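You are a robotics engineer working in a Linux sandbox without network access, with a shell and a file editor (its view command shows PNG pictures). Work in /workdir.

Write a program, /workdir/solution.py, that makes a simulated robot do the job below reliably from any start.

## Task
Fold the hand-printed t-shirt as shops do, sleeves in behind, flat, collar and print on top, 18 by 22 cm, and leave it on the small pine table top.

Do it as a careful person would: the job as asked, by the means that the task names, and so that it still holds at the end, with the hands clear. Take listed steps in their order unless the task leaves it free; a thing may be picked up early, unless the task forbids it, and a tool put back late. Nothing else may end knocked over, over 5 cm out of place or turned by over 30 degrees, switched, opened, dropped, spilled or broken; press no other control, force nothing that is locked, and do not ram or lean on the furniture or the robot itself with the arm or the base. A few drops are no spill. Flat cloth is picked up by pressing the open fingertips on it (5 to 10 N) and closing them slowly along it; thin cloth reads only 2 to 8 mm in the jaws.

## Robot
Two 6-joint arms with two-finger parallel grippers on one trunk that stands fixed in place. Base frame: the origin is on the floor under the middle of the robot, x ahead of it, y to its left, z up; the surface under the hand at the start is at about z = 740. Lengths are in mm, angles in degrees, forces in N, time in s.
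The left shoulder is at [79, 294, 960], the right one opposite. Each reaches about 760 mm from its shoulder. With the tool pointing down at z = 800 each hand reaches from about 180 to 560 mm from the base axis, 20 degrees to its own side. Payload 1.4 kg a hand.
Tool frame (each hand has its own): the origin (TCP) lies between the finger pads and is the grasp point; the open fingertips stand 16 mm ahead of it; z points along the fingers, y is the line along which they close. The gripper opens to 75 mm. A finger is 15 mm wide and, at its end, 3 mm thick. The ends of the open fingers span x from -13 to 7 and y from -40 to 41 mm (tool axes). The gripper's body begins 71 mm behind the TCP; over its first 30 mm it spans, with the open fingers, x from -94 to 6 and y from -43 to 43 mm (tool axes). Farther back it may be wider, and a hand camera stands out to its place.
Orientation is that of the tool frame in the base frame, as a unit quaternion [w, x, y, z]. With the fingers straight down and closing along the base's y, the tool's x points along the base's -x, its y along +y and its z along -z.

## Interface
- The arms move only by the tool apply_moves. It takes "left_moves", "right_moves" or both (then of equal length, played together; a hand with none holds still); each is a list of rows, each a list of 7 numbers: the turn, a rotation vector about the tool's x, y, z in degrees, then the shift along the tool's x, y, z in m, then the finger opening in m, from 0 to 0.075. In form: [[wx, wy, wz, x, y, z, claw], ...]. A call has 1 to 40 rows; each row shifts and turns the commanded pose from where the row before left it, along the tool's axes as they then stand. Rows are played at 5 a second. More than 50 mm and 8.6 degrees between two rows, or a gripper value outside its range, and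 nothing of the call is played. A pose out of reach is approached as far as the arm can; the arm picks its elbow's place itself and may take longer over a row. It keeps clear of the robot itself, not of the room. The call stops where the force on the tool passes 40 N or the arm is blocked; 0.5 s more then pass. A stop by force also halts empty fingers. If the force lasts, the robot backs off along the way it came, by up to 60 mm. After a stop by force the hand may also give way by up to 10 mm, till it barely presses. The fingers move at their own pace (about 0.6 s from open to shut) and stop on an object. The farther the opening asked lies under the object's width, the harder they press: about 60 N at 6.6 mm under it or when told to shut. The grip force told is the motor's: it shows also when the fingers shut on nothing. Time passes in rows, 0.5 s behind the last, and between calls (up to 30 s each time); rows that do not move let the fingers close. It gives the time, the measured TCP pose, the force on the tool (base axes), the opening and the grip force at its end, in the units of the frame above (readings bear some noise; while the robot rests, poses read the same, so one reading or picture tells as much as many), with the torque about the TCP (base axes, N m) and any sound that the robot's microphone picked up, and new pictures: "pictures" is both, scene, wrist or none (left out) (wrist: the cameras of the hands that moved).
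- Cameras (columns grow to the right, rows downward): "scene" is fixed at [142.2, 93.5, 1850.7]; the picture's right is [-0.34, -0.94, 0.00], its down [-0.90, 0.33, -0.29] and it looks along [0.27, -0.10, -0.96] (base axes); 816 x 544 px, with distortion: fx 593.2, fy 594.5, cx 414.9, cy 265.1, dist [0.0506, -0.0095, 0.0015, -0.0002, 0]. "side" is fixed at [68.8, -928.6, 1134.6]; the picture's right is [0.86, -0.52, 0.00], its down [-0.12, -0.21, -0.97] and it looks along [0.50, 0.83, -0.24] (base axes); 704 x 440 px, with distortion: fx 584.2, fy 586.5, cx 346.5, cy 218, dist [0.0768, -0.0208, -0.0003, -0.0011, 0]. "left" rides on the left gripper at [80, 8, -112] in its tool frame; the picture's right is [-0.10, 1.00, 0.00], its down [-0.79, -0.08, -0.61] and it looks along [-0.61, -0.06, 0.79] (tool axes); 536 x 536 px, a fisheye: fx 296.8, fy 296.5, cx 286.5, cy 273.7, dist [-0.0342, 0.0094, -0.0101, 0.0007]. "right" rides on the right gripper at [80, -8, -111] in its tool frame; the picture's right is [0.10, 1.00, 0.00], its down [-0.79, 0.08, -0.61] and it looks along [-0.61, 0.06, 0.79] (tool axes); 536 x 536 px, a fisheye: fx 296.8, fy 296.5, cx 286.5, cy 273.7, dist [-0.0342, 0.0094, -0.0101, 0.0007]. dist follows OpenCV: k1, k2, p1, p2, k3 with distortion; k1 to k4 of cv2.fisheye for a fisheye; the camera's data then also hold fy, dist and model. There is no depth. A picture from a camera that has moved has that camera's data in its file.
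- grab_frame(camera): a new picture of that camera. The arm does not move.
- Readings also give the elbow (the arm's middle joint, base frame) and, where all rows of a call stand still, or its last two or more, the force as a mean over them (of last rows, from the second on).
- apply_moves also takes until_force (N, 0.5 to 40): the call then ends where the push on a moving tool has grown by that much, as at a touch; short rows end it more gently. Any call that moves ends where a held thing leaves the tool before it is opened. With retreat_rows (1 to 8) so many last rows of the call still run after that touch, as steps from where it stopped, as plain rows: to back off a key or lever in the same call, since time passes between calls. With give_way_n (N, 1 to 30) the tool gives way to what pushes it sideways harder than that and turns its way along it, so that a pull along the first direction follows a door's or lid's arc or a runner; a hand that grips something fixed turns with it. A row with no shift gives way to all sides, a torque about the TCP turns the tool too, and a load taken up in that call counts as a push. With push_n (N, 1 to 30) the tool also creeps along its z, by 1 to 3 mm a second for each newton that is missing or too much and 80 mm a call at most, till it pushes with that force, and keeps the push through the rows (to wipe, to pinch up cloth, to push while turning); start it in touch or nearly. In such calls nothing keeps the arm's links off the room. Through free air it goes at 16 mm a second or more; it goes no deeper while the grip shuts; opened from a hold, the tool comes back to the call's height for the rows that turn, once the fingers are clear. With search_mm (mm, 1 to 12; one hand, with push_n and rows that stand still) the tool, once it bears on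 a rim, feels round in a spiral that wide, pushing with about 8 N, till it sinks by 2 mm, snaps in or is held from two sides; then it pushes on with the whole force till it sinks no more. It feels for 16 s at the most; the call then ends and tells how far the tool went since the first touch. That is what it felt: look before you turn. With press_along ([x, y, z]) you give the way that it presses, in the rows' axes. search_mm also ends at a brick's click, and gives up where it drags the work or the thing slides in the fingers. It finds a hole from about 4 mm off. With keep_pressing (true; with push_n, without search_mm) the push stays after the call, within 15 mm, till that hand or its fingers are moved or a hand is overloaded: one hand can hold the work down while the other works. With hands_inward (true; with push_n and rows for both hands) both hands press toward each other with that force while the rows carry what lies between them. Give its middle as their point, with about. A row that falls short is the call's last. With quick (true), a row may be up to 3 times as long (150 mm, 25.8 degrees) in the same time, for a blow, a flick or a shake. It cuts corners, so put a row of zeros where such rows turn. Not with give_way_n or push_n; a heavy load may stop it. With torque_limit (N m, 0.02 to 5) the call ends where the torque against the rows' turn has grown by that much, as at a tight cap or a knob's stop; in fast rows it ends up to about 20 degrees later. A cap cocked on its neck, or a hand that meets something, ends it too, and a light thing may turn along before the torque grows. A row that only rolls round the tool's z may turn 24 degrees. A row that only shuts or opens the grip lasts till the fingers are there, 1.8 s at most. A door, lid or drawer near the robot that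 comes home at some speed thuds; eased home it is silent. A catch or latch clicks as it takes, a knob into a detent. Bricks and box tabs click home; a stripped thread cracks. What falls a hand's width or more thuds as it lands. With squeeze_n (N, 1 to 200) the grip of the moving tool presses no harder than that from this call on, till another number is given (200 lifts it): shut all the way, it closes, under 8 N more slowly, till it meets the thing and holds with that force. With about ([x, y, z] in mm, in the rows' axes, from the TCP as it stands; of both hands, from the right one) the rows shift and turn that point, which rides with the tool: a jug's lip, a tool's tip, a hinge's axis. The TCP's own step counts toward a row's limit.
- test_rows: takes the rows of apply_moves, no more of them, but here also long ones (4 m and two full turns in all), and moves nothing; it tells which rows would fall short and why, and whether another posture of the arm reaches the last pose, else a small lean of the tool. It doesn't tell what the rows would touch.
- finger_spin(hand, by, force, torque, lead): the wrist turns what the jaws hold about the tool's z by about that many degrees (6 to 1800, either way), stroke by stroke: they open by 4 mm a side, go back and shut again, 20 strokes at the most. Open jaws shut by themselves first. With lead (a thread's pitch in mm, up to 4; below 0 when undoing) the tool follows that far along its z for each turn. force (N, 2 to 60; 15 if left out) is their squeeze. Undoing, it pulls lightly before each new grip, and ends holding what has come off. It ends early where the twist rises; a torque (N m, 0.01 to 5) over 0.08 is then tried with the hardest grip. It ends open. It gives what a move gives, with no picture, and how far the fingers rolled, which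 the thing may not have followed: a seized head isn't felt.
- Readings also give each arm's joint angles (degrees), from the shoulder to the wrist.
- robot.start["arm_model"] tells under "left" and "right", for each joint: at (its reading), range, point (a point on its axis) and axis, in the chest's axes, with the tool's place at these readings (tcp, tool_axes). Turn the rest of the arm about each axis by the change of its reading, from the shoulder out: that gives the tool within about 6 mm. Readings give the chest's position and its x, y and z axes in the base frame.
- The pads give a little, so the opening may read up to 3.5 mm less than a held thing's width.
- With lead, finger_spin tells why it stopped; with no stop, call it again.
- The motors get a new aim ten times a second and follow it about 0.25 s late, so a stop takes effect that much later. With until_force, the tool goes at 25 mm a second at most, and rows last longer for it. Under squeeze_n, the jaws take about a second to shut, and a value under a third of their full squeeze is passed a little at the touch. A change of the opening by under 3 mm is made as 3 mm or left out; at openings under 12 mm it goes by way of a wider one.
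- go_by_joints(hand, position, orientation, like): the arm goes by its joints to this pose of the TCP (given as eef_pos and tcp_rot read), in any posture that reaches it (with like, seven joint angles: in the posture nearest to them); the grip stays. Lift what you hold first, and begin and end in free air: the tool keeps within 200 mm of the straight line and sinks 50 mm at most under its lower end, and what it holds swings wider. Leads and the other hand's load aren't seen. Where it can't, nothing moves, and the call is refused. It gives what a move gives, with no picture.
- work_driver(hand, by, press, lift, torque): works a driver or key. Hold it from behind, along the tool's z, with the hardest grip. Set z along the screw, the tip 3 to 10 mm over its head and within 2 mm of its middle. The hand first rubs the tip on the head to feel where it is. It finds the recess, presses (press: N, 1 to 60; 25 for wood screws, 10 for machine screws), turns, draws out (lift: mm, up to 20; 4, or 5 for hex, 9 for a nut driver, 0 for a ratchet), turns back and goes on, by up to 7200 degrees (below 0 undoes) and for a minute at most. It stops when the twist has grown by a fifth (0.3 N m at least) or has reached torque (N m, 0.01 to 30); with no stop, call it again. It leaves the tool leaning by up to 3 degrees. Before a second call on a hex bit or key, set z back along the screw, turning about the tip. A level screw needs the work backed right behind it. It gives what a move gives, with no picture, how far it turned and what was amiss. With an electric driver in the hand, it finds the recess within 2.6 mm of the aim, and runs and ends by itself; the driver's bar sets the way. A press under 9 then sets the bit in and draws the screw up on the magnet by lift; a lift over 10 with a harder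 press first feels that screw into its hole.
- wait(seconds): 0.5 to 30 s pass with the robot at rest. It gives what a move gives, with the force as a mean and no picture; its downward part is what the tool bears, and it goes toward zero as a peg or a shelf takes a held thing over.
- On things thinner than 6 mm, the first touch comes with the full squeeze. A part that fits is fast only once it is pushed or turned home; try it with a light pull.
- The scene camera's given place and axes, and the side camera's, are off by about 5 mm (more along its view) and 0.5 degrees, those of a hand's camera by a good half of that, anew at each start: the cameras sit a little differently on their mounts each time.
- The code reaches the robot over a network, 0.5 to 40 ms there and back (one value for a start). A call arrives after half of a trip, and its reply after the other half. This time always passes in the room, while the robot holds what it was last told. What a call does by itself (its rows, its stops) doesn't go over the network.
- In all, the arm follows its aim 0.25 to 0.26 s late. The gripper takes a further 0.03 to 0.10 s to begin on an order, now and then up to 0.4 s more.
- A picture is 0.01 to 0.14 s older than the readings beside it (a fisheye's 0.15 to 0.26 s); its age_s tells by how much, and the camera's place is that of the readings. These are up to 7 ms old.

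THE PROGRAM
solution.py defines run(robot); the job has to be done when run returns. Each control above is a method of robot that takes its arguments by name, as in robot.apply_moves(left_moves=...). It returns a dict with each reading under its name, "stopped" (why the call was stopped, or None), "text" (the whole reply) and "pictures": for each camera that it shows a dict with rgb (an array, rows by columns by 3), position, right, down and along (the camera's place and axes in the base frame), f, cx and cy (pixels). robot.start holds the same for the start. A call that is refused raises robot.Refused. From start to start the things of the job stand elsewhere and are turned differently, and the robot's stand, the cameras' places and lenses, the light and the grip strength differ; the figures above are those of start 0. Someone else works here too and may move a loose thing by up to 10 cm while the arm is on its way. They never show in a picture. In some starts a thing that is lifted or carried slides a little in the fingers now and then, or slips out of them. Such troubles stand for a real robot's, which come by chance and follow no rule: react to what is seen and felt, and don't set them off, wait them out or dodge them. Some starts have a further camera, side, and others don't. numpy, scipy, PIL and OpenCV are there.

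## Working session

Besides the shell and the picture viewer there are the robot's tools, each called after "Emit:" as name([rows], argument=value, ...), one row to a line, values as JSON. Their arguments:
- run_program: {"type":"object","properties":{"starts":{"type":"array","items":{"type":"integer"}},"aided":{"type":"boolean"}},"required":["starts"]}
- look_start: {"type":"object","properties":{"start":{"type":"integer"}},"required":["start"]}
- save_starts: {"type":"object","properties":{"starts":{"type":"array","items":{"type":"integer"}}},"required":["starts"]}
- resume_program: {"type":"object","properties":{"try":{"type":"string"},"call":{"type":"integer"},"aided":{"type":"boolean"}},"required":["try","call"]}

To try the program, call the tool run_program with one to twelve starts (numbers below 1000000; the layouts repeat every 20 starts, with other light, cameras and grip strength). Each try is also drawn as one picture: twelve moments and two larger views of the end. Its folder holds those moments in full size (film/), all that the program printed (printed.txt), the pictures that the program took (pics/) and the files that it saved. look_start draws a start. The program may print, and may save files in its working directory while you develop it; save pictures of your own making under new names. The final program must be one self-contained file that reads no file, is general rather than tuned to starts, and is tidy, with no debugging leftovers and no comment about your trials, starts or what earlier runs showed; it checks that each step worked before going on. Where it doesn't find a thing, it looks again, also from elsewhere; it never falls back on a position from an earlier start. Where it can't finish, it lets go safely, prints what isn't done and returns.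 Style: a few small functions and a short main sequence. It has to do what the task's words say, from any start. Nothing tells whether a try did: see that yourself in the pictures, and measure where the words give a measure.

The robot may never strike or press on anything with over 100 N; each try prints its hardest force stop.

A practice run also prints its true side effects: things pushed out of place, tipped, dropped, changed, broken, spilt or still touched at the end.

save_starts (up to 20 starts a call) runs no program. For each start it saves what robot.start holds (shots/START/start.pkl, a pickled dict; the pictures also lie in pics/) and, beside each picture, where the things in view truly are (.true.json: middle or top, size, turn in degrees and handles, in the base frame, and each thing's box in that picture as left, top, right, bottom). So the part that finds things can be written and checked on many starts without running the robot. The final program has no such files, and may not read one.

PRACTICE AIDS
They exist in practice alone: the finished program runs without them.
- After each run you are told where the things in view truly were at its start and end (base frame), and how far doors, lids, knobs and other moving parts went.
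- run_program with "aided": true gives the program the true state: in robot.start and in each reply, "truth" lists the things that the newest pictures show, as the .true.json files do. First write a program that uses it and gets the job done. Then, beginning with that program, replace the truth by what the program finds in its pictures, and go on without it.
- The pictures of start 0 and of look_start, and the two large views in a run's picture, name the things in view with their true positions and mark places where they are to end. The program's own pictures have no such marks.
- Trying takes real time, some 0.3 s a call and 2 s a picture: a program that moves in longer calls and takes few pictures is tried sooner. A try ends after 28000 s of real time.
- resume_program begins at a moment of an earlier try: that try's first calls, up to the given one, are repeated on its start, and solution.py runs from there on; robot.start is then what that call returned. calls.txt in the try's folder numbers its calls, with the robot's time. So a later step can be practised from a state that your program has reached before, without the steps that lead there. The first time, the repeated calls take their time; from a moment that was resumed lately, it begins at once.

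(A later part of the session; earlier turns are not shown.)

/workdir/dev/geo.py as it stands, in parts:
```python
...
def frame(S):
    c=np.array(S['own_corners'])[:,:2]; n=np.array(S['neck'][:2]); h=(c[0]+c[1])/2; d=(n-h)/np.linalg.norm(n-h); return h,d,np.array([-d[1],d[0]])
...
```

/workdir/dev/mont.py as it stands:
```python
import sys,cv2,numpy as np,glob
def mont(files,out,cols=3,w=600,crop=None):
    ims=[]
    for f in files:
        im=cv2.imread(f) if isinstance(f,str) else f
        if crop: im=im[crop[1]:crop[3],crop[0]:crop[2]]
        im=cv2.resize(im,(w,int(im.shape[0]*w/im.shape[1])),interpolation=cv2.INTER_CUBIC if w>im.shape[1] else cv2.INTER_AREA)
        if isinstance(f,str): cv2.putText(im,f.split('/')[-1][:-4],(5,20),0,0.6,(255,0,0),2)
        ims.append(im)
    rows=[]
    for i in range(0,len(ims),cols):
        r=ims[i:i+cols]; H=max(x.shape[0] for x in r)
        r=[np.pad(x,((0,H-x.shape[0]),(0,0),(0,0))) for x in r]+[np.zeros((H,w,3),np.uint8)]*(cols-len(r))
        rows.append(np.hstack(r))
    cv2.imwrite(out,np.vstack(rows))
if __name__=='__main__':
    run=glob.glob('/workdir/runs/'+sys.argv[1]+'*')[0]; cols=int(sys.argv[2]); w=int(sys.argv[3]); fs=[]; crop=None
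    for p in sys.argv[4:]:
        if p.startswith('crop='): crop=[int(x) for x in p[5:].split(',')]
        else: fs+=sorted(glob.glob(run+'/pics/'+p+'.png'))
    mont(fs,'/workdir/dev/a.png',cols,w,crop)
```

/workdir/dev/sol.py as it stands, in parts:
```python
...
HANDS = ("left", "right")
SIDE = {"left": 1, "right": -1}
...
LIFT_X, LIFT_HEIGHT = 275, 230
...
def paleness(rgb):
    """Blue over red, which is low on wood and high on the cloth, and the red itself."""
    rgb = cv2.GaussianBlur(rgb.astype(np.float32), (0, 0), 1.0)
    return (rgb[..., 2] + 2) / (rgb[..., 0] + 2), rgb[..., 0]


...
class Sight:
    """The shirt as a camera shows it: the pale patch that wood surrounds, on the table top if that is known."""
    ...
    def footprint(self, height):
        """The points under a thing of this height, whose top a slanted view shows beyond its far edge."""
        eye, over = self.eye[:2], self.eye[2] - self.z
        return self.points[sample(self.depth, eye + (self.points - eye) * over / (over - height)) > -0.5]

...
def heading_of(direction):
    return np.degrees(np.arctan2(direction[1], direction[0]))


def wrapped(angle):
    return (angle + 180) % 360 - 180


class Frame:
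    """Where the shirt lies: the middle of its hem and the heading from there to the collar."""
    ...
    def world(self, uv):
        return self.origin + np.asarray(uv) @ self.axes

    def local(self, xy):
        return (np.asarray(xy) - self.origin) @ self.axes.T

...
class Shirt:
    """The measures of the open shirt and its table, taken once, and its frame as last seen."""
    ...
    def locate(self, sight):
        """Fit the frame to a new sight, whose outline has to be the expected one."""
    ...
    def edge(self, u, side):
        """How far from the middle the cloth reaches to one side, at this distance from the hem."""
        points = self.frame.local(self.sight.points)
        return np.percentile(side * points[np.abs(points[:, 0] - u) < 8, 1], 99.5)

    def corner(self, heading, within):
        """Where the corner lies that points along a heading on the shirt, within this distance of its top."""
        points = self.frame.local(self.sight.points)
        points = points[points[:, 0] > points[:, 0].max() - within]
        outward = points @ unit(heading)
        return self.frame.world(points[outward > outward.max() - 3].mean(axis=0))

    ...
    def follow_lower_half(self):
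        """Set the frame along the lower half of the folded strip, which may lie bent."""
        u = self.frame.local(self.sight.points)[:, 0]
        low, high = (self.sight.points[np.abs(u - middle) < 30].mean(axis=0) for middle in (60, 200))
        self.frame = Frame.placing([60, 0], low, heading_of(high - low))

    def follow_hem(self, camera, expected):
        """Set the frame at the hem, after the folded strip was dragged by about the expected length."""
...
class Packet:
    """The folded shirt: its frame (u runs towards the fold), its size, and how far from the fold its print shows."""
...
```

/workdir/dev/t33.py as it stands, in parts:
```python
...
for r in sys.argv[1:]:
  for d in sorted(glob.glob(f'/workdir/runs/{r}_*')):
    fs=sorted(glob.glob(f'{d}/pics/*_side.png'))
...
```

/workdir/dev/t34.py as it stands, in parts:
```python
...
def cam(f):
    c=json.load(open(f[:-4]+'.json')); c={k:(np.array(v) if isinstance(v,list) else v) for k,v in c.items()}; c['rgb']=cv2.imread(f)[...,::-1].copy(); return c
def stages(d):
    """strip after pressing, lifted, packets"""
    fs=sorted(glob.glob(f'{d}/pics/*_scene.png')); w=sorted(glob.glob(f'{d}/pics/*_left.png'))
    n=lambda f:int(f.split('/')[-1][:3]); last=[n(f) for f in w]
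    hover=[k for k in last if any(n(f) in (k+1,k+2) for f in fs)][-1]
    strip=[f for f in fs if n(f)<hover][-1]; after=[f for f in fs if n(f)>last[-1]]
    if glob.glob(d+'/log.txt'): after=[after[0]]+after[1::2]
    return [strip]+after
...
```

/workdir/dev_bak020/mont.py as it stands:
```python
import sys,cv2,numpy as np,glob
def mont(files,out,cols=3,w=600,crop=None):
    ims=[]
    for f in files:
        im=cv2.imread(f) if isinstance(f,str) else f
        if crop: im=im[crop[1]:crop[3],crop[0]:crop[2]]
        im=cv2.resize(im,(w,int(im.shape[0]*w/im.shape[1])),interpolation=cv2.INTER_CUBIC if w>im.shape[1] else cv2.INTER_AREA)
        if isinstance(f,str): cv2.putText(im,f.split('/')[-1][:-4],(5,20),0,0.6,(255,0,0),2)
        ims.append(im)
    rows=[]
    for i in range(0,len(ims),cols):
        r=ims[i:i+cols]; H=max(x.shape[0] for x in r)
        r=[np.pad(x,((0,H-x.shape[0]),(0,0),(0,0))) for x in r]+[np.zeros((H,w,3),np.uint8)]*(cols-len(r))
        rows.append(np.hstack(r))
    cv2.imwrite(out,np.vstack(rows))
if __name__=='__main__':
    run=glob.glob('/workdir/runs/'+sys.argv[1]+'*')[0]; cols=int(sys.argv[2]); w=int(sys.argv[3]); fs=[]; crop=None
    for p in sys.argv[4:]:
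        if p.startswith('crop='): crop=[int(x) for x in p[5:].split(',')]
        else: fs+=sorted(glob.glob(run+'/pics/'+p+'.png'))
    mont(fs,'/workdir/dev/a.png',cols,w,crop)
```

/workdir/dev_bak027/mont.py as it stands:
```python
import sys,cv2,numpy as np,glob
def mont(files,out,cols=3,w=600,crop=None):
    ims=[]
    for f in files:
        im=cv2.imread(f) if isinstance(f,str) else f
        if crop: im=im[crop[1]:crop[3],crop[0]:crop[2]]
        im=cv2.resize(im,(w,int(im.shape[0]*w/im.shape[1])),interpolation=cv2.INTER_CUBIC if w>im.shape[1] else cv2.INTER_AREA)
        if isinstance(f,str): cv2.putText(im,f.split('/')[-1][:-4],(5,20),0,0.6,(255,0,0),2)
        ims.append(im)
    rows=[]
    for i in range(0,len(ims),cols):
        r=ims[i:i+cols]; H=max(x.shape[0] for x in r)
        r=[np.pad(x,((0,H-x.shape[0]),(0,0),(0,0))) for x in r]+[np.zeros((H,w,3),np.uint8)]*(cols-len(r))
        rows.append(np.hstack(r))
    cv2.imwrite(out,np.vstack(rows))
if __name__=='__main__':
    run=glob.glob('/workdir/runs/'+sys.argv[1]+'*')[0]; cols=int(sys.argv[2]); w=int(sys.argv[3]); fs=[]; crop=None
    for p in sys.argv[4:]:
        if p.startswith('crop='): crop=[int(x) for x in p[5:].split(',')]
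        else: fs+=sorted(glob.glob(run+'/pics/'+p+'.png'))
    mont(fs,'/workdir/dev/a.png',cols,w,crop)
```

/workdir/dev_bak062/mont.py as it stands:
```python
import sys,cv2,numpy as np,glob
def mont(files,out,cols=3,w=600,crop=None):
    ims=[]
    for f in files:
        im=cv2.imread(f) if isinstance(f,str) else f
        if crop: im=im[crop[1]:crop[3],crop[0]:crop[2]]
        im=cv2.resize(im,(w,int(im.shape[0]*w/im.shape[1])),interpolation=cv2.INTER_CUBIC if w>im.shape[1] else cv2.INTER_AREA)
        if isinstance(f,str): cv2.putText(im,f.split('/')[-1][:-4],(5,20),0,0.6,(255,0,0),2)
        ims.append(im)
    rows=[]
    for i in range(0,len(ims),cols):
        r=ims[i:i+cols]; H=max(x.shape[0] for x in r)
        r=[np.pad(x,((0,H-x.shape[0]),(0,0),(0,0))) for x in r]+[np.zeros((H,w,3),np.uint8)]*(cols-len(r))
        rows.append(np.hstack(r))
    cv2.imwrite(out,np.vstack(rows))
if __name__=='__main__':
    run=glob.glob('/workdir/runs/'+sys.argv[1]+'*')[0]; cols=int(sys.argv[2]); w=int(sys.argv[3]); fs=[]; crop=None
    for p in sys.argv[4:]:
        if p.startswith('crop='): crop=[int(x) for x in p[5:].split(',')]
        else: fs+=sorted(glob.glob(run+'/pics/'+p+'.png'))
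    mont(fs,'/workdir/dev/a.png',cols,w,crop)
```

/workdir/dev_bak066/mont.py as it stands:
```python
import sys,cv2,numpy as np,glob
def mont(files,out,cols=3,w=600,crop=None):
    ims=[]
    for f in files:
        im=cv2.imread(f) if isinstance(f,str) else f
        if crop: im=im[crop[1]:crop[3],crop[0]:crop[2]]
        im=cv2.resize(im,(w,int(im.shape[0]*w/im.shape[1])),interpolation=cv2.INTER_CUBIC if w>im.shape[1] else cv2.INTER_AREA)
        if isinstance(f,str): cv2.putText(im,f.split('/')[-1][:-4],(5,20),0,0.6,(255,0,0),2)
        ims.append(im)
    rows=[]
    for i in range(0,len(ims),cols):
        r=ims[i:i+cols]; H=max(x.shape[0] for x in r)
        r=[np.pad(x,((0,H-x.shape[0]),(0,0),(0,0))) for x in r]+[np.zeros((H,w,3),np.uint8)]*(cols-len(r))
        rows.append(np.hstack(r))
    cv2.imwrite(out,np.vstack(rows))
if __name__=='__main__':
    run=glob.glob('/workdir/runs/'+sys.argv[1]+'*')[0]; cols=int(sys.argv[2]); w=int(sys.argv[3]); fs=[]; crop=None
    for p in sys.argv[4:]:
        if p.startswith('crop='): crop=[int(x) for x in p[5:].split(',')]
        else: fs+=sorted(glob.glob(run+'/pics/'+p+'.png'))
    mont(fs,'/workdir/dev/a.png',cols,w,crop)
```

View /workdir/dev/a.png

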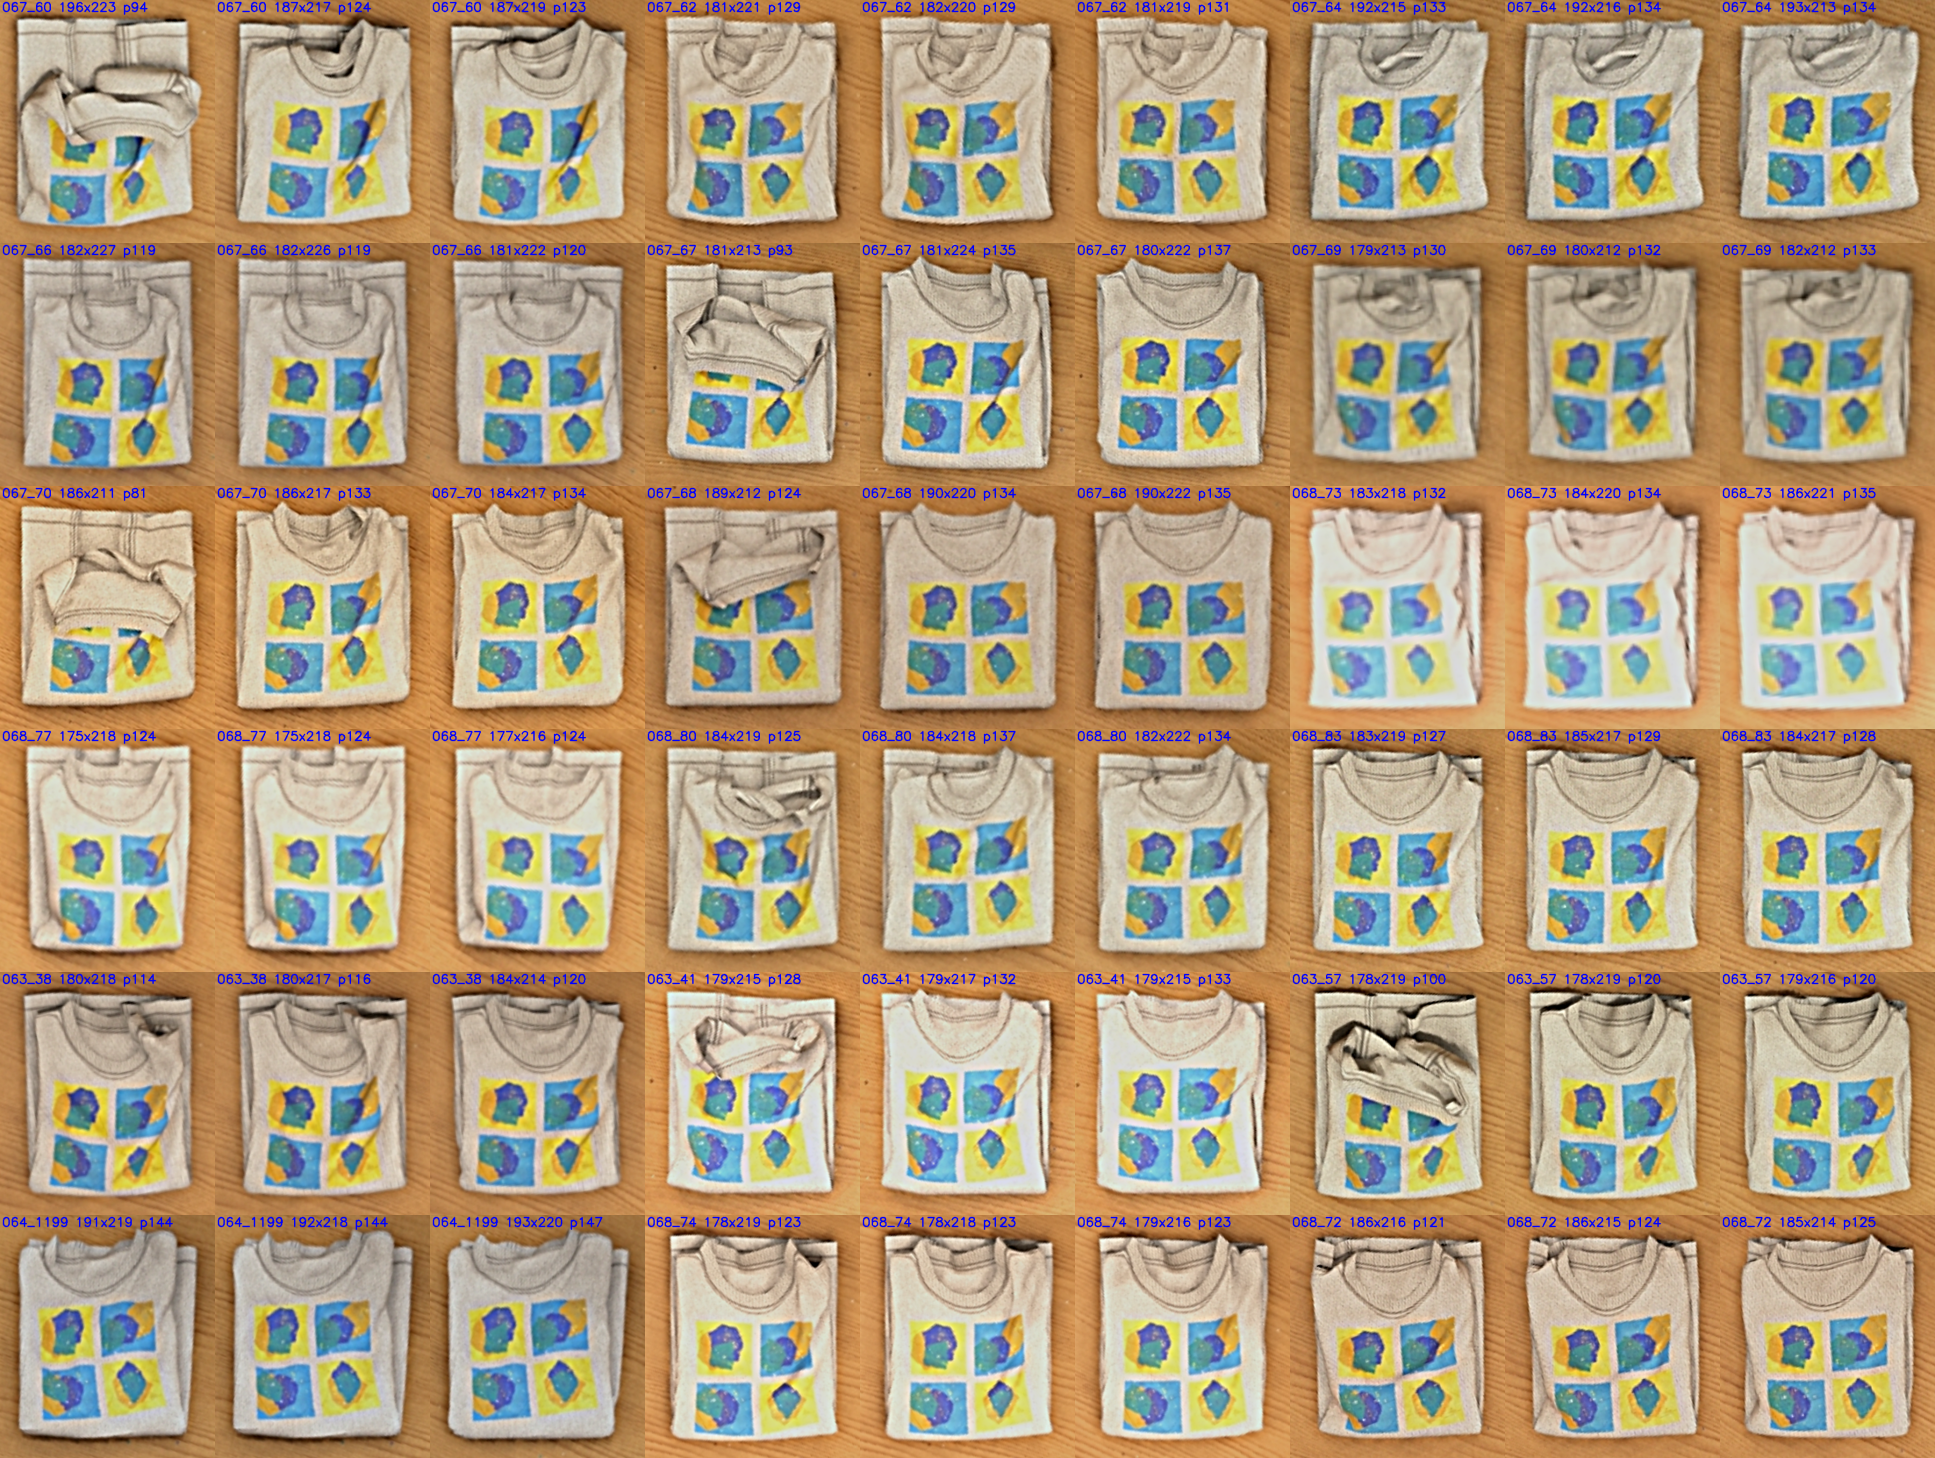

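```bash
cd /workdir && cat > dev/t36.py <<'E'
import sys; sys.path.insert(0,'/workdir/dev')
from t34 import *
from multiprocessing import Pool
def one(d):
    fs=sorted(glob.glob(f'{d}/pics/*_scene.png')); sh=Shirt(Sight(cam(fs[1]),743)); st=stages(d)
    sh.folded_sides=[-1,1]; sh.frame=Frame((690,70),-163); sh.locate(Sight(cam(st[0]),743,sh.table))
    c={h: sh.corner(-55*SIDE[h],70) for h in HANDS}; top=heading_of(c['right']-c['left'])-90
    w=[round(sh.edge(u,1)+sh.edge(u,-1)) for u in (25,120,220,320)]
    sh.follow_lower_half(); low=sh.frame.heading
    P=Packet(Sight(cam(st[-1]),743,sh.table)); s=Sight(cam(st[-1]),743,sh.table)
    # hem frame as the program finds it
    taken=sh.frame.local((c['left']+c['right'])/2)[0]-20; drawn=sh.frame.world([taken,0])[0]-LIFT_X
    sh.follow_hem(cam(st[1]),drawn+0.6*LIFT_HEIGHT); H=sh.frame
    q=H.local(s.footprint(10)); e=lambda a,b:(round(q[(q[:,0]>a)&(q[:,0]<b),1].min()),round(q[(q[:,0]>a)&(q[:,0]<b),1].max()))
    pale=paleness(s.rgb)[0][s.mask]; blue=H.local(s.points[pale>1.3*np.median(pale)]).mean(0)
    try: edges=(e(15,50),e(90,130),e(170,200))
    except Exception: edges=None
    return '%s strip %s low %.0f bend %3.0f hem %.0f | final %.0f x %.0f turn %3.0f blue v %3.0f u %.0f edges %s'%(d[-12:].replace('start',''),w,low,wrapped(top-low),H.heading,P.width,P.length,wrapped(P.frame.heading-H.heading),blue[1],blue[0],edges)
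ds=[d for r in sys.argv[1:] for d in sorted(glob.glob(f'/workdir/runs/{r}_*')) if not d.endswith('59')]
with Pool(4) as p:
    for l in p.map(one,ds): print(l)
E
python3 dev/t36.py 063 064 067 068
```

```text
/063_38 strip [179, 174, 171, 170] low -161 bend  -6 hem -161 | final 184 x 214 turn   4 blue v   8 u 137 edges ((-86, 97), (-80, 100), (-69, 105))
/063_41 strip [178, 178, 166, 171] low -168 bend   9 hem -169 | final 179 x 215 turn   6 blue v  -0 u 127 edges ((-89, 94), (-80, 99), (-74, 101))
/063_42 strip [174, 179, 176, 174] low -158 bend  10 hem -157 | final 181 x 216 turn   6 blue v   4 u 115 edges ((-89, 94), (-81, 103), (-72, 100))
/063_43 strip [176, 177, 169, 175] low -164 bend  12 hem -166 | final 183 x 224 turn   3 blue v  -4 u 122 edges ((-86, 94), (-83, 97), (-74, 97))
/063_44 strip [175, 180, 170, 171] low -160 bend   7 hem -159 | final 183 x 217 turn   1 blue v  -4 u 127 edges ((-86, 96), (-86, 94), (-82, 93))
/063_45 strip [180, 179, 168, 171] low -165 bend   6 hem -167 | final 182 x 222 turn   5 blue v   7 u 122 edges ((-90, 94), (-84, 99), (-77, 100))
/063_46 strip [178, 183, 179, 175] low -163 bend   8 hem -165 | final 184 x 216 turn   5 blue v   1 u 135 edges ((-91, 95), (-84, 102), (-76, 107))
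/063_48 strip [177, 181, 178, 173] low -154 bend   6 hem -154 | final 184 x 217 turn  10 blue v  16 u 125 edges ((-95, 95), (-78, 109), (-66, 112))
/063_50 strip [179, 177, 170, 166] low -162 bend   3 hem -166 | final 181 x 217 turn  11 blue v   8 u 125 edges ((-95, 93), (-78, 108), (-60, 108))
/063_54 strip [183, 186, 172, 172] low -159 bend -10 hem -159 | final 185 x 215 turn   9 blue v  11 u 116 edges ((-94, 96), (-82, 107), (-69, 112))
/063_57 strip [172, 176, 173, 167] low -160 bend  -6 hem -158 | final 179 x 216 turn   3 blue v   6 u 140 edges ((-87, 90), (-84, 94), (-78, 97))
64_1035 strip [178, 178, 172, 170] low -161 bend  14 hem -160 | final 179 x 218 turn   5 blue v   5 u 140 edges ((-89, 91), (-82, 95), (-77, 97))
64_1051 strip [185, 184, 179, 174] low -167 bend   3 hem -167 | final 185 x 220 turn   4 blue v  -3 u 114 edges ((-86, 98), (-84, 102), (-79, 103))
64_1069 strip [188, 190, 179, 177] low -162 bend  14 hem -162 | final 184 x 213 turn   3 blue v   6 u 135 edges ((-94, 90), (-90, 95), (-84, 95))
64_1119 strip [177, 178, 169, 174] low -167 bend  14 hem -168 | final 186 x 211 turn -46 blue v -28 u 61 edges ((-133, 127), (-103, 83), (-26, -4))
64_1199 strip [179, 180, 171, 172] low -166 bend  12 hem -166 | final 193 x 220 turn   8 blue v   5 u 110 edges ((-92, 103), (-81, 109), (-69, 110))
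/067_60 strip [182, 183, 179, 176] low -163 bend   8 hem -163 | final 187 x 219 turn  11 blue v   4 u 105 edges ((-103, 92), (-87, 107), (-70, 2))
/067_61 strip [173, 166, 156, 151] low -165 bend  -8 hem -165 | final 174 x 216 turn  -0 blue v  -1 u 129 edges ((-78, 94), (-80, 89), (-75, 84))
/067_62 strip [179, 180, 180, 176] low -159 bend   8 hem -161 | final 181 x 219 turn   9 blue v   5 u 130 edges ((-93, 94), (-80, 107), (-67, 115))
/067_63 strip [182, 181, 174, 179] low -164 bend  12 hem -167 | final 184 x 221 turn   7 blue v   5 u 124 edges ((-92, 91), (-83, 102), (-75, 108))
/067_64 strip [176, 189, 187, 176] low -164 bend   8 hem -164 | final 193 x 213 turn   3 blue v   2 u 127 edges ((-92, 99), (-89, 98), (-85, 106))
/067_65 strip [179, 179, 178, 177] low -164 bend   9 hem -168 | final 182 x 217 turn   5 blue v  -2 u 136 edges ((-89, 93), (-83, 98), (-78, 105))
/067_66 strip [179, 179, 168, 171] low -158 bend -12 hem -157 | final 181 x 222 turn   3 blue v  10 u 148 edges ((-88, 94), (-81, 100), (-75, 103))
/067_67 strip [178, 180, 167, 171] low -169 bend  13 hem -173 | final 180 x 222 turn   7 blue v   2 u 118 edges ((-92, 92), (-81, 102), (-73, 105))
/067_68 strip [184, 187, 181, 182] low -160 bend  13 hem -161 | final 190 x 222 turn   9 blue v   9 u 120 edges ((-100, 96), (-87, 107), (-75, 111))
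/067_69 strip [180, 181, 176, 175] low -161 bend   9 hem -161 | final 182 x 212 turn   5 blue v   1 u 121 edges ((-91, 92), (-84, 99), (-76, 100))
/067_70 strip [182, 185, 171, 172] low -159 bend -12 hem -158 | final 184 x 217 turn   8 blue v   9 u 114 edges ((-91, 98), (-79, 108), (-69, 107))
/067_71 strip [176, 180, 175, 172] low -165 bend   1 hem -167 | final 194 x 218 turn   2 blue v  16 u 118 edges ((-91, 103), (-82, 106), (-74, 106))
/068_72 strip [182, 178, 173, 172] low -158 bend   5 hem -159 | final 185 x 214 turn   7 blue v   5 u 131 edges ((-95, 92), (-85, 101), (-75, 103))
/068_73 strip [180, 177, 171, 172] low -166 bend   8 hem -167 | final 186 x 221 turn   8 blue v  -5 u 126 edges ((-97, 89), (-88, 101), (-74, 104))
/068_74 strip [177, 177, 175, 165] low -162 bend   6 hem -163 | final 179 x 216 turn   9 blue v   9 u 133 edges ((-94, 89), (-82, 100), (-69, 104))
/068_75 strip [177, 181, 170, 174] low -168 bend  14 hem -168 | final 183 x 219 turn   4 blue v  -2 u 121 edges ((-92, 91), (-85, 95), (-81, 95))
/068_76 strip [184, 189, 173, 171] low -170 bend   7 hem -167 | final 190 x 223 turn   2 blue v  -2 u 122 edges ((-94, 96), (-93, 97), (-88, 91))
/068_77 strip [176, 169, 162, 157] low -159 bend -13 hem -154 | final 177 x 216 turn   3 blue v   9 u 143 edges ((-86, 90), (-83, 92), (-78, 87))
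/068_78 strip [180, 181, 170, 179] low -163 bend  12 hem -163 | final 182 x 218 turn   6 blue v   7 u 113 edges ((-90, 94), (-82, 103), (-73, 104))
/068_79 strip [177, 176, 167, 176] low -167 bend  17 hem -169 | final 180 x 224 turn   6 blue v   0 u 104 edges ((-92, 89), (-83, 97), (-78, 96))
/068_80 strip [178, 179, 167, 173] low -161 bend -11 hem -162 | final 182 x 222 turn   8 blue v  10 u 125 edges ((-94, 94), (-82, 105), (-71, 109))
/068_81 strip [178, 183, 177, 176] low -167 bend  13 hem -170 | final 186 x 206 turn -38 blue v -26 u 49 edges None
/068_82 strip [119, 194, 188, 180] low -149 bend  10 hem -151 | final 202 x 224 turn   4 blue v   5 u 117 edges ((-101, 101), (-88, 109), (-74, 112))
/068_83 strip [139, 181, 173, 175] low -164 bend  12 hem -165 | final 184 x 217 turn   7 blue v   4 u 132 edges ((-91, 95), (-81, 105), (-71, 112))
```

```bash
cd /workdir; ls; cmp solution.py final_v1.py && echo same; wc -l solution.py; cat dev/p_job.py
```

```text
dev
dev_bak015
dev_bak016
dev_bak020
dev_bak025
dev_bak026
dev_bak027
dev_bak062
dev_bak066
final_v1.py
pics
runs
shots
solution.py
start0
same
1002 solution.py


# ---------------------------------------------------------------- handling the cloth

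def see(arms, read, table=True):
    """Read a sight of the shirt; failing that, look again, also with the hands' cameras."""
    for camera in ("scene", "scene", *HANDS):
        picture = arms.view(camera)
        try:
            return read(Sight(picture, TABLE_Z + 3, table))
        except Trouble as trouble:
            print(f"In the {camera} camera's picture, {trouble}.")
    raise Trouble("the shirt was not found as it should lie")


def look(arms, shirt):
    """See where the shirt lies now, and that it has the shape it should have."""
    see(arms, shirt.locate, shirt.table)


def set_down(arms, shirt, pose_at, hover, low, force):
    """Bring both hands down on the cloth along pose_at(hand, height).

    They check their aim at the height hover, and feel their way from low on.
    """
    def poses(height):
        return {hand: arms.within_reach(hand, pose_at(hand, height)) for hand in HANDS}

    arms.move(poses(100))
    arms.move(poses(hover), step=25, pictures="wrist")
    if shirt.sight.outdated_by(arms.picture("scene")):
        raise Mishap("the shirt has been moved")
    for hand in HANDS:
        arms.calibrate(hand, shirt.sight)
    arms.steer({hand: [pose] for hand, pose in poses(low).items()})
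    arms.touch(force)


def slide(arms, shirt, place):
    """Press the shut hands on the shirt near its leading edges, and slide it to a place.

    With less than the place's turn left to do, the hands take only the last of their poses, which keep the arms apart.
    """
    start, middle = shirt.frame, np.array([shirt.length / 2, 0])
    turn, shift = wrapped(place.heading - start.heading), place.middle - start.world(middle)
    whole = min(turn, place.turn)
    to_do = max(0, turn / whole)

    def spot(hand, share):
        way = start.world(middle) + share * shift + [to_do * place.swerve * np.sin(np.pi * share), 0]
        return Frame.placing(middle, way, start.heading + share * turn).world(place.spots[hand])

    def pose(hand, share, height, lead=0.0):
        done = 1 - to_do * (1 - share)
        yaw = whole * (done - 0.5) / 2 - 62 * SIDE[hand]
        return arms.reaching(hand, above(spot(hand, share) + lead, height), yaw, int(place.lean * done ** 2))

    log("slide", place.middle, place.heading)  #DBG
    set_down(arms, shirt, lambda hand, height: pose(hand, 0, height), 80, 14, SLIDE_FORCE)
    off = {hand: arms.actual(hand).tip[:2] - spot(hand, 0) for hand in HANDS}
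    travel = max(np.linalg.norm(spot(hand, 1) - spot(hand, 0)) for hand in HANDS)
    shares = np.linspace(0, 1, 3 + int(travel / 14))[1:]
    for part in np.array_split(shares, 1 + len(shares) // 6) + [1 - place.back * np.array([0, 0.5, 1, 1])]:
        arms.press({hand: [pose(hand, share, arms.aimed(hand).tip[2] - TABLE_Z, off[hand] + arms.lag(hand)[:2])
                           for share in part] for hand in HANDS}, SLIDE_FORCE)
    shirt.frame = Frame.placing(middle, place.middle, place.heading)
    look(arms, shirt)


def pinch(arms, shirt, grips, follow, thickness):
    """Pinch up cloth of this thickness with both hands, and give where each inner finger truly came down.

    While a hand shuts, it moves inward by the share follow of half its opening.
    """
    half = {hand: grip.inward * grip.opening / 2 for hand, grip in grips.items()}

    def pose(hand, height):
        return Pose(above(grips[hand].outer + half[hand], height), grips[hand].rot, grips[hand].opening)

    def closing(hand, share):
        aim = arms.aimed(hand)
        return Pose(aim.tip + np.r_[half[hand], 0] * follow * share, aim.rot, grips[hand].opening * (1 - share))

    set_down(arms, shirt, pose, 30, 8, PINCH_FORCE)
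    arms.press({hand: [arms.aimed(hand)] for hand in HANDS}, PINCH_FORCE, pictures="wrist")
    for hand in HANDS:
        arms.calibrate(hand, shirt.sight)
        log("   miss", hand, arms.actual(hand).tip - pose(hand, 0).tip, "stretch", stretch(hand, arms.read(hand)), "tilt", np.degrees(np.arccos(-arms.actual(hand).rot.apply([0, 0, 1])[2])))  #DBG
        arms.level(hand, thickness)
    inner = {hand: arms.actual(hand).tip[:2] + half[hand] for hand in HANDS}
    arms.press({hand: [closing(hand, share) for share in (0.3, 0.55, 1, 1, 1, 1)] for hand in HANDS}, PINCH_FORCE)
    log("   GAPS", [arms.read(hand).gap for hand in HANDS]); snap(arms, *HANDS)  #DBG
    if len(shirt.folded_sides) in FORCED: FORCED.remove(len(shirt.folded_sides)); raise Mishap("forced")  #DBG
    if min(arms.read(hand).gap for hand in HANDS) < 0.7 * thickness:
        raise Mishap("a hand did not catch the cloth")
    return inner


def lift(arms, paths, **options):
    """Carry the pinched cloth up along paths; should it slip from a hand, the other one puts it back."""
    try:
        arms.follow(paths, **options)
    except Slip:
        arms.move({hand: poses[0] for hand, poses in paths.items()}, step=25)
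        raise


def lay(arms, paths, **options):
    """Carry the pinched cloth down to the ends of paths, even if it slips from a hand on the way."""
    with suppress(Slip):
        arms.follow(paths, **options)
    with suppress(Slip):
        arms.follow({hand: [poses[-1]] * 2 for hand, poses in paths.items()}, **options)


def sweep(arms, strokes, heights, pose_at):
    """Stroke with shut fingers from one place to another, low over the cloth, which unrolls a curled edge."""
    def pose(hand, share, rise=0):
        start, end = strokes[hand]
        return pose_at(hand, above(start + share * (end - start), heights[hand] + rise))

    arms.rise(max(heights.values()) + 50)
    arms.follow({hand: [pose(hand, 0, rise) for rise in (55, 30, 30)] for hand in strokes})
    for rise in (10, 0):
        arms.steer({hand: [pose(hand, 0, rise)] * 2 for hand in strokes})
    for shares in ((0.15, 0.3), (0.45, 0.6), (0.8, 1, 1)):
        arms.steer({hand: [pose(hand, share) for share in shares] for hand in strokes})
    # Backing off takes the pull off a cuff that a finger may have got into.
    back = {hand: 1 - 20 / np.linalg.norm(end - start) for hand, (start, end) in strokes.items()}
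    arms.steer({hand: [pose(hand, back[hand], rise) for rise in (10, 35)] for hand in strokes})


def leaning_apart(arms, frame, hand, tip):
    """The pose of a shut hand over the narrow, folded shirt, leaning so that the arms keep apart."""
    return arms.within_reach(hand, Pose(tip, tool(-62 * SIDE[hand], 32, frame.heading + 180 + LEAN[hand]), 0))


def press_on(arms, frame, spots, force):
    """Press the shut fingers on the cloth at each (u, v), one hand on either side of the middle."""
    def poses(u, v, *heights):
        return {hand: [leaning_apart(arms, frame, hand, above(frame.world([u, -v * SIDE[hand]]), height))
                       for height in heights] for hand in HANDS}

    for spot in spots:
        arms.rise(80)
        arms.follow(poses(*spot, 80, 50, 50))
        arms.steer(poses(*spot, 10))
        arms.press({hand: [arms.aimed(hand)] * 8 for hand in HANDS}, force)


def let_go(arms):
    """Lift the hands off the table, open them and take them up."""
    with suppress(Slip):
        arms.rise(25)
    arms.rise(25, gap=40)
    arms.rise(115)


# ---------------------------------------------------------------- folding

def take_side(arms, shirt, fold):
    """Pinch up one side at its hem and its cuff; gives each hand's Hold, with v counted towards that side."""
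    frame = shirt.frame.towards(fold.side)
    edges = {"left": np.array([HEM_U, shirt.edge(HEM_U, fold.side)]),
             "right": frame.local(shirt.corner(OUTWARD["right"] * fold.side, 200))}
    grips, yaws = {}, {}
    for hand in HANDS:
        outer, inward = frame.world(edges[hand] + fold.bite[hand]), -unit(OUTWARD[hand]) @ frame.axes
        yaws[hand] = closing_yaw(hand, outer, heading_of(inward))
        dip = Rotation.from_rotvec(fold.dip[hand] * np.cross([*inward, 0], [0, 0, 1]), degrees=True)
        grips[hand] = Grip(outer, inward, OPENING[hand],
                           dip * arms.pinching(hand, outer + inward * OPENING[hand] / 2, yaws[hand]))
    holds = {}
    for hand, inner in pinch(arms, shirt, grips, follow=1, thickness=1).items():
        u, v = frame.local(inner)
        pleat = max(0, shirt.reach[hand] - edges[hand][1] - 4)
        holds[hand] = Hold(u, v + pleat, frame.local(arms.actual(hand).tip[:2])[1] - v, yaws[hand])
    return holds


def fold_side(arms, shirt, fold):
    """Swing one side with its sleeve over onto the back, and stroke it flat."""
    holds = take_side(arms, shirt, fold)
    frame = shirt.frame.towards(fold.side)
    crease = {hand: shirt.next_crease(holds[hand].u) + fold.allowance[hand] for hand in HANDS}
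    log("   crease", np.array(list(crease.values())), np.array(list(holds.values())).ravel())  #DBG

    def place(hand, v, du=0):
        return frame.world([holds[hand].u + du, v + holds[hand].pulled])

    def pose_at(hand, tip):
        return arms.reaching(hand, tip, holds[hand].yaw)

    def swing(hand, share):
        angle = share * LET_GO_ANGLE[hand]
        radius = holds[hand].v - crease[hand] - SLACK[hand] * max(0, (angle - 90) / 60)
        across, up = unit(angle)
        height = radius * up + (16 * up ** 0.5 if angle < 90 else 8 + 8 * up ** 3)
        return pose_at(hand, above(place(hand, crease[hand] + radius * across), height))

    shares = np.linspace(0, 1, 14)
    lift(arms, {hand: [swing(hand, share) for share in shares[1:9]] for hand in HANDS})
    lay(arms, {hand: [swing(hand, share) for share in shares[9:]] for hand in HANDS})
    arms.follow({hand: [arms.aimed(hand)._replace(gap=65)] * 3 for hand in HANDS})
    start = {hand: frame.local(arms.actual(hand).tip[:2])[1] - holds[hand].pulled + RUN_UP[hand] for hand in HANDS}
    end = {hand: 2 * crease[hand] - shirt.reach[hand] + 12 for hand in HANDS}
    for lines in SWEEP_LINES:
        strokes = {hand: (place(hand, start[hand], du), place(hand, end[hand], du)) for hand, du in lines.items()}
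        sweep(arms, strokes, fold.sweep_height, pose_at)
    shirt.note_fold(fold.side)
    look(arms, shirt)


def facing_inward(hand, heading):
    """The turn of a hand that closes along a heading, its body leaning away from the other hand."""
    return tool(heading + 90 * SIDE[hand], 20, heading + 90 * SIDE[hand])


def set_creases(arms, shirt):
    """Press the strip's edges flat where the last fold will cross them; loose edges would tuck in there."""
    press_on(arms, shirt.frame, CREASE_SPOTS, CREASE_FORCE)
    look(arms, shirt)


def take_shoulders(arms, shirt):
    """Pinch up the folded strip at its upper corners; gives half the distance between the hands."""
    corners = {hand: shirt.corner(-55 * SIDE[hand], 70) for hand in HANDS}
    heading = heading_of(corners["right"] - corners["left"]) - 90
    grips = {hand: Grip(Frame(corners[hand], heading).world(SHOULDER_BITE[hand]), -unit(heading), 40,
                        facing_inward(hand, heading)) for hand in HANDS}
    shirt.follow_lower_half()
    log("   shoulders", heading, shirt.frame.heading)  #DBG
    pinch(arms, shirt, grips, follow=0.5, thickness=2)
    return (grips["right"].outer - grips["left"].outer) @ unit(heading + 90) / 2


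def fold_in_half(arms, shirt):
    """Lift the strip by its shoulders, which draws the hem within reach, and lay the chest over onto the hem."""
    span = take_shoulders(arms, shirt) + SPREAD

    def paths(way, gap=0):
        return {hand: [Pose(above(shirt.frame.world([u, v - SIDE[hand] * span]), height),
                            facing_inward(hand, shirt.frame.heading), gap) for u, v, height in way] for hand in HANDS}

    taken, aside = np.mean([shirt.frame.local(arms.actual(hand).tip[:2]) for hand in HANDS], axis=0)
    drawn = shirt.frame.world([taken, 0])[0] - LIFT_X
    way = [(taken + drawn * share ** 2 - 30 * np.sin(np.pi * share), aside * (1 - share), LIFT_HEIGHT * share)
           for share in [*np.linspace(0, 1, 9)[1:], 1, 1]]
    lift(arms, paths(way), step=25)
    snap(arms, "side")  #DBG
    shirt.follow_hem(arms.picture("scene"), drawn + 0.6 * LIFT_HEIGHT)
    log("   hem", shirt.frame.origin, shirt.frame.heading)  #DBG
    crease, radius = LENGTH + FOLD_ALLOWANCE, shirt.length - 70 - LENGTH
    way = [(crease + (radius - (angle - 90) / 6) * unit(angle)[0], aside, 15 + (radius - 7) * unit(angle)[1])
           for angle, aside in zip(np.linspace(*LAY_ANGLES, 8), np.linspace(*LAY_ASIDE, 8))]
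    lay(arms, paths(way), step=25)
    snap(arms, "side")  #DBG
    # Going on with the fingers just open tips the collar over, which would else stay curled back.
    arms.follow(paths([way[-1]] * 3, RELEASE_GAP))
    arms.follow(paths([way[-1] + share * FOLLOW_THROUGH for share in (0.3, 0.6, 1, 1)], RELEASE_GAP))
    snap(arms, "side")  #DBG


def stroke_collar(arms, packet, height):
    """Stroke the folded shirt from its fold to beyond its collar."""
    strokes = {hand: packet.frame.world([[u, -58 * SIDE[hand]] for u in (packet.length - 50, -15)]) for hand in HANDS}
    sweep(arms, strokes, dict.fromkeys(HANDS, height), partial(leaning_apart, arms, packet.frame))


def pat(arms, packet):
    """Press the folded shirt flat."""
    press_on(arms, packet.frame, [(u % packet.length, v) for u, v in PATS], PAT_FORCE)


def finish(arms, shirt):
    """Stroke the folded shirt till its collar lies clear of the print, pat it flat and check its size."""
    measure = partial(see, arms, Packet, shirt.table)
    measure = logged(measure, arms)  #DBG

    def work_on(packet, step, *args):
        if abs(wrapped(packet.frame.heading - shirt.frame.heading)) > 35:
            return packet
        with suppress(Mishap):
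            step(arms, packet, *args)
        return measure()

    packet = measure()
    for height in STROKE_HEIGHTS:
        packet = work_on(packet, stroke_collar, height)
        if packet.print_reach > PRINT_REACH:
            break
    else:
        raise Trouble("the collar and the print do not lie flat on top")
    packet = work_on(packet, pat)
    print(f"The folded shirt measures {packet.width:.0f} by {packet.length:.0f} mm.")
    if max(abs(packet.width - WIDTH), abs(packet.length - LENGTH)) > TOLERANCE:
        raise Trouble("it is not of the size asked for")


# ---------------------------------------------------------------- the job

def work_places(shirt):
    """Where the shirt has to lie for each fold so that both hands reach, and by which spots it is slid there."""
    x, y = shirt.frame.world([shirt.length / 2, 0])
    top, half, front = shirt.length, shirt.reach["left"], shirt.table_front
    return (Place([max(np.clip(x, 465, 490), front + 242), np.clip(y, -130, -50)], -70,
                  {"left": [50, half - 26], "right": [top - 106, 16 - half]}),
            Place([max(322, front + 78), -115], -91, {"left": [25, -43], "right": [top - 56, -43]}),
            Place([max(250, front + 10) + top / 2, 25], -170, {"left": [125, 62], "right": [top - 56, -58]},
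                  turn=-75, swerve=max(0, front - 235), lean=28, back=0.07))


def work_at(arms, shirt, place, step, *args):
    """Bring the shirt to a place and do a step there, starting over after a mishap."""
    for _ in range(6):
        try:
            off = np.linalg.norm(shirt.frame.world([shirt.length / 2, 0]) - place.middle)
            if off < 45 and abs(wrapped(shirt.frame.heading - place.heading)) < 25:
                return step(arms, shirt, *args)
            slide(arms, shirt, place)
        except Mishap as mishap:
            print(f"Trying again: {mishap}.")
            log("MISHAP", mishap); snap(arms, *HANDS)  #DBG
            let_go(arms)
            look(arms, shirt)
    raise Trouble("a step failed time after time")


def run(robot):
    arms, undone = Arms(robot), "the sides are not both folded in"
    try:
        shirt = see(arms, Shirt)
        vary(shirt)  #DBG
        first, second, last = work_places(shirt)
        work_at(arms, shirt, first, fold_side, FIRST_SIDE)
        work_at(arms, shirt, second, fold_side, SECOND_SIDE)
        undone = "the shirt is not folded in half"
        work_at(arms, shirt, last, set_creases)
        work_at(arms, shirt, last, fold_in_half)
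        undone = "the shirt is not folded neatly"
        finish(arms, shirt)
    except Exception as trouble:    # whatever went wrong, the hands have to let go
        print(f"Not done: {undone} ({trouble}).")
        import traceback; log("TROUBLE", trouble, traceback.format_exc()); snap(arms, "side", "scene")  #DBG
        with suppress(Trouble, robot.Refused):
            let_go(arms)
            arms.park()
```

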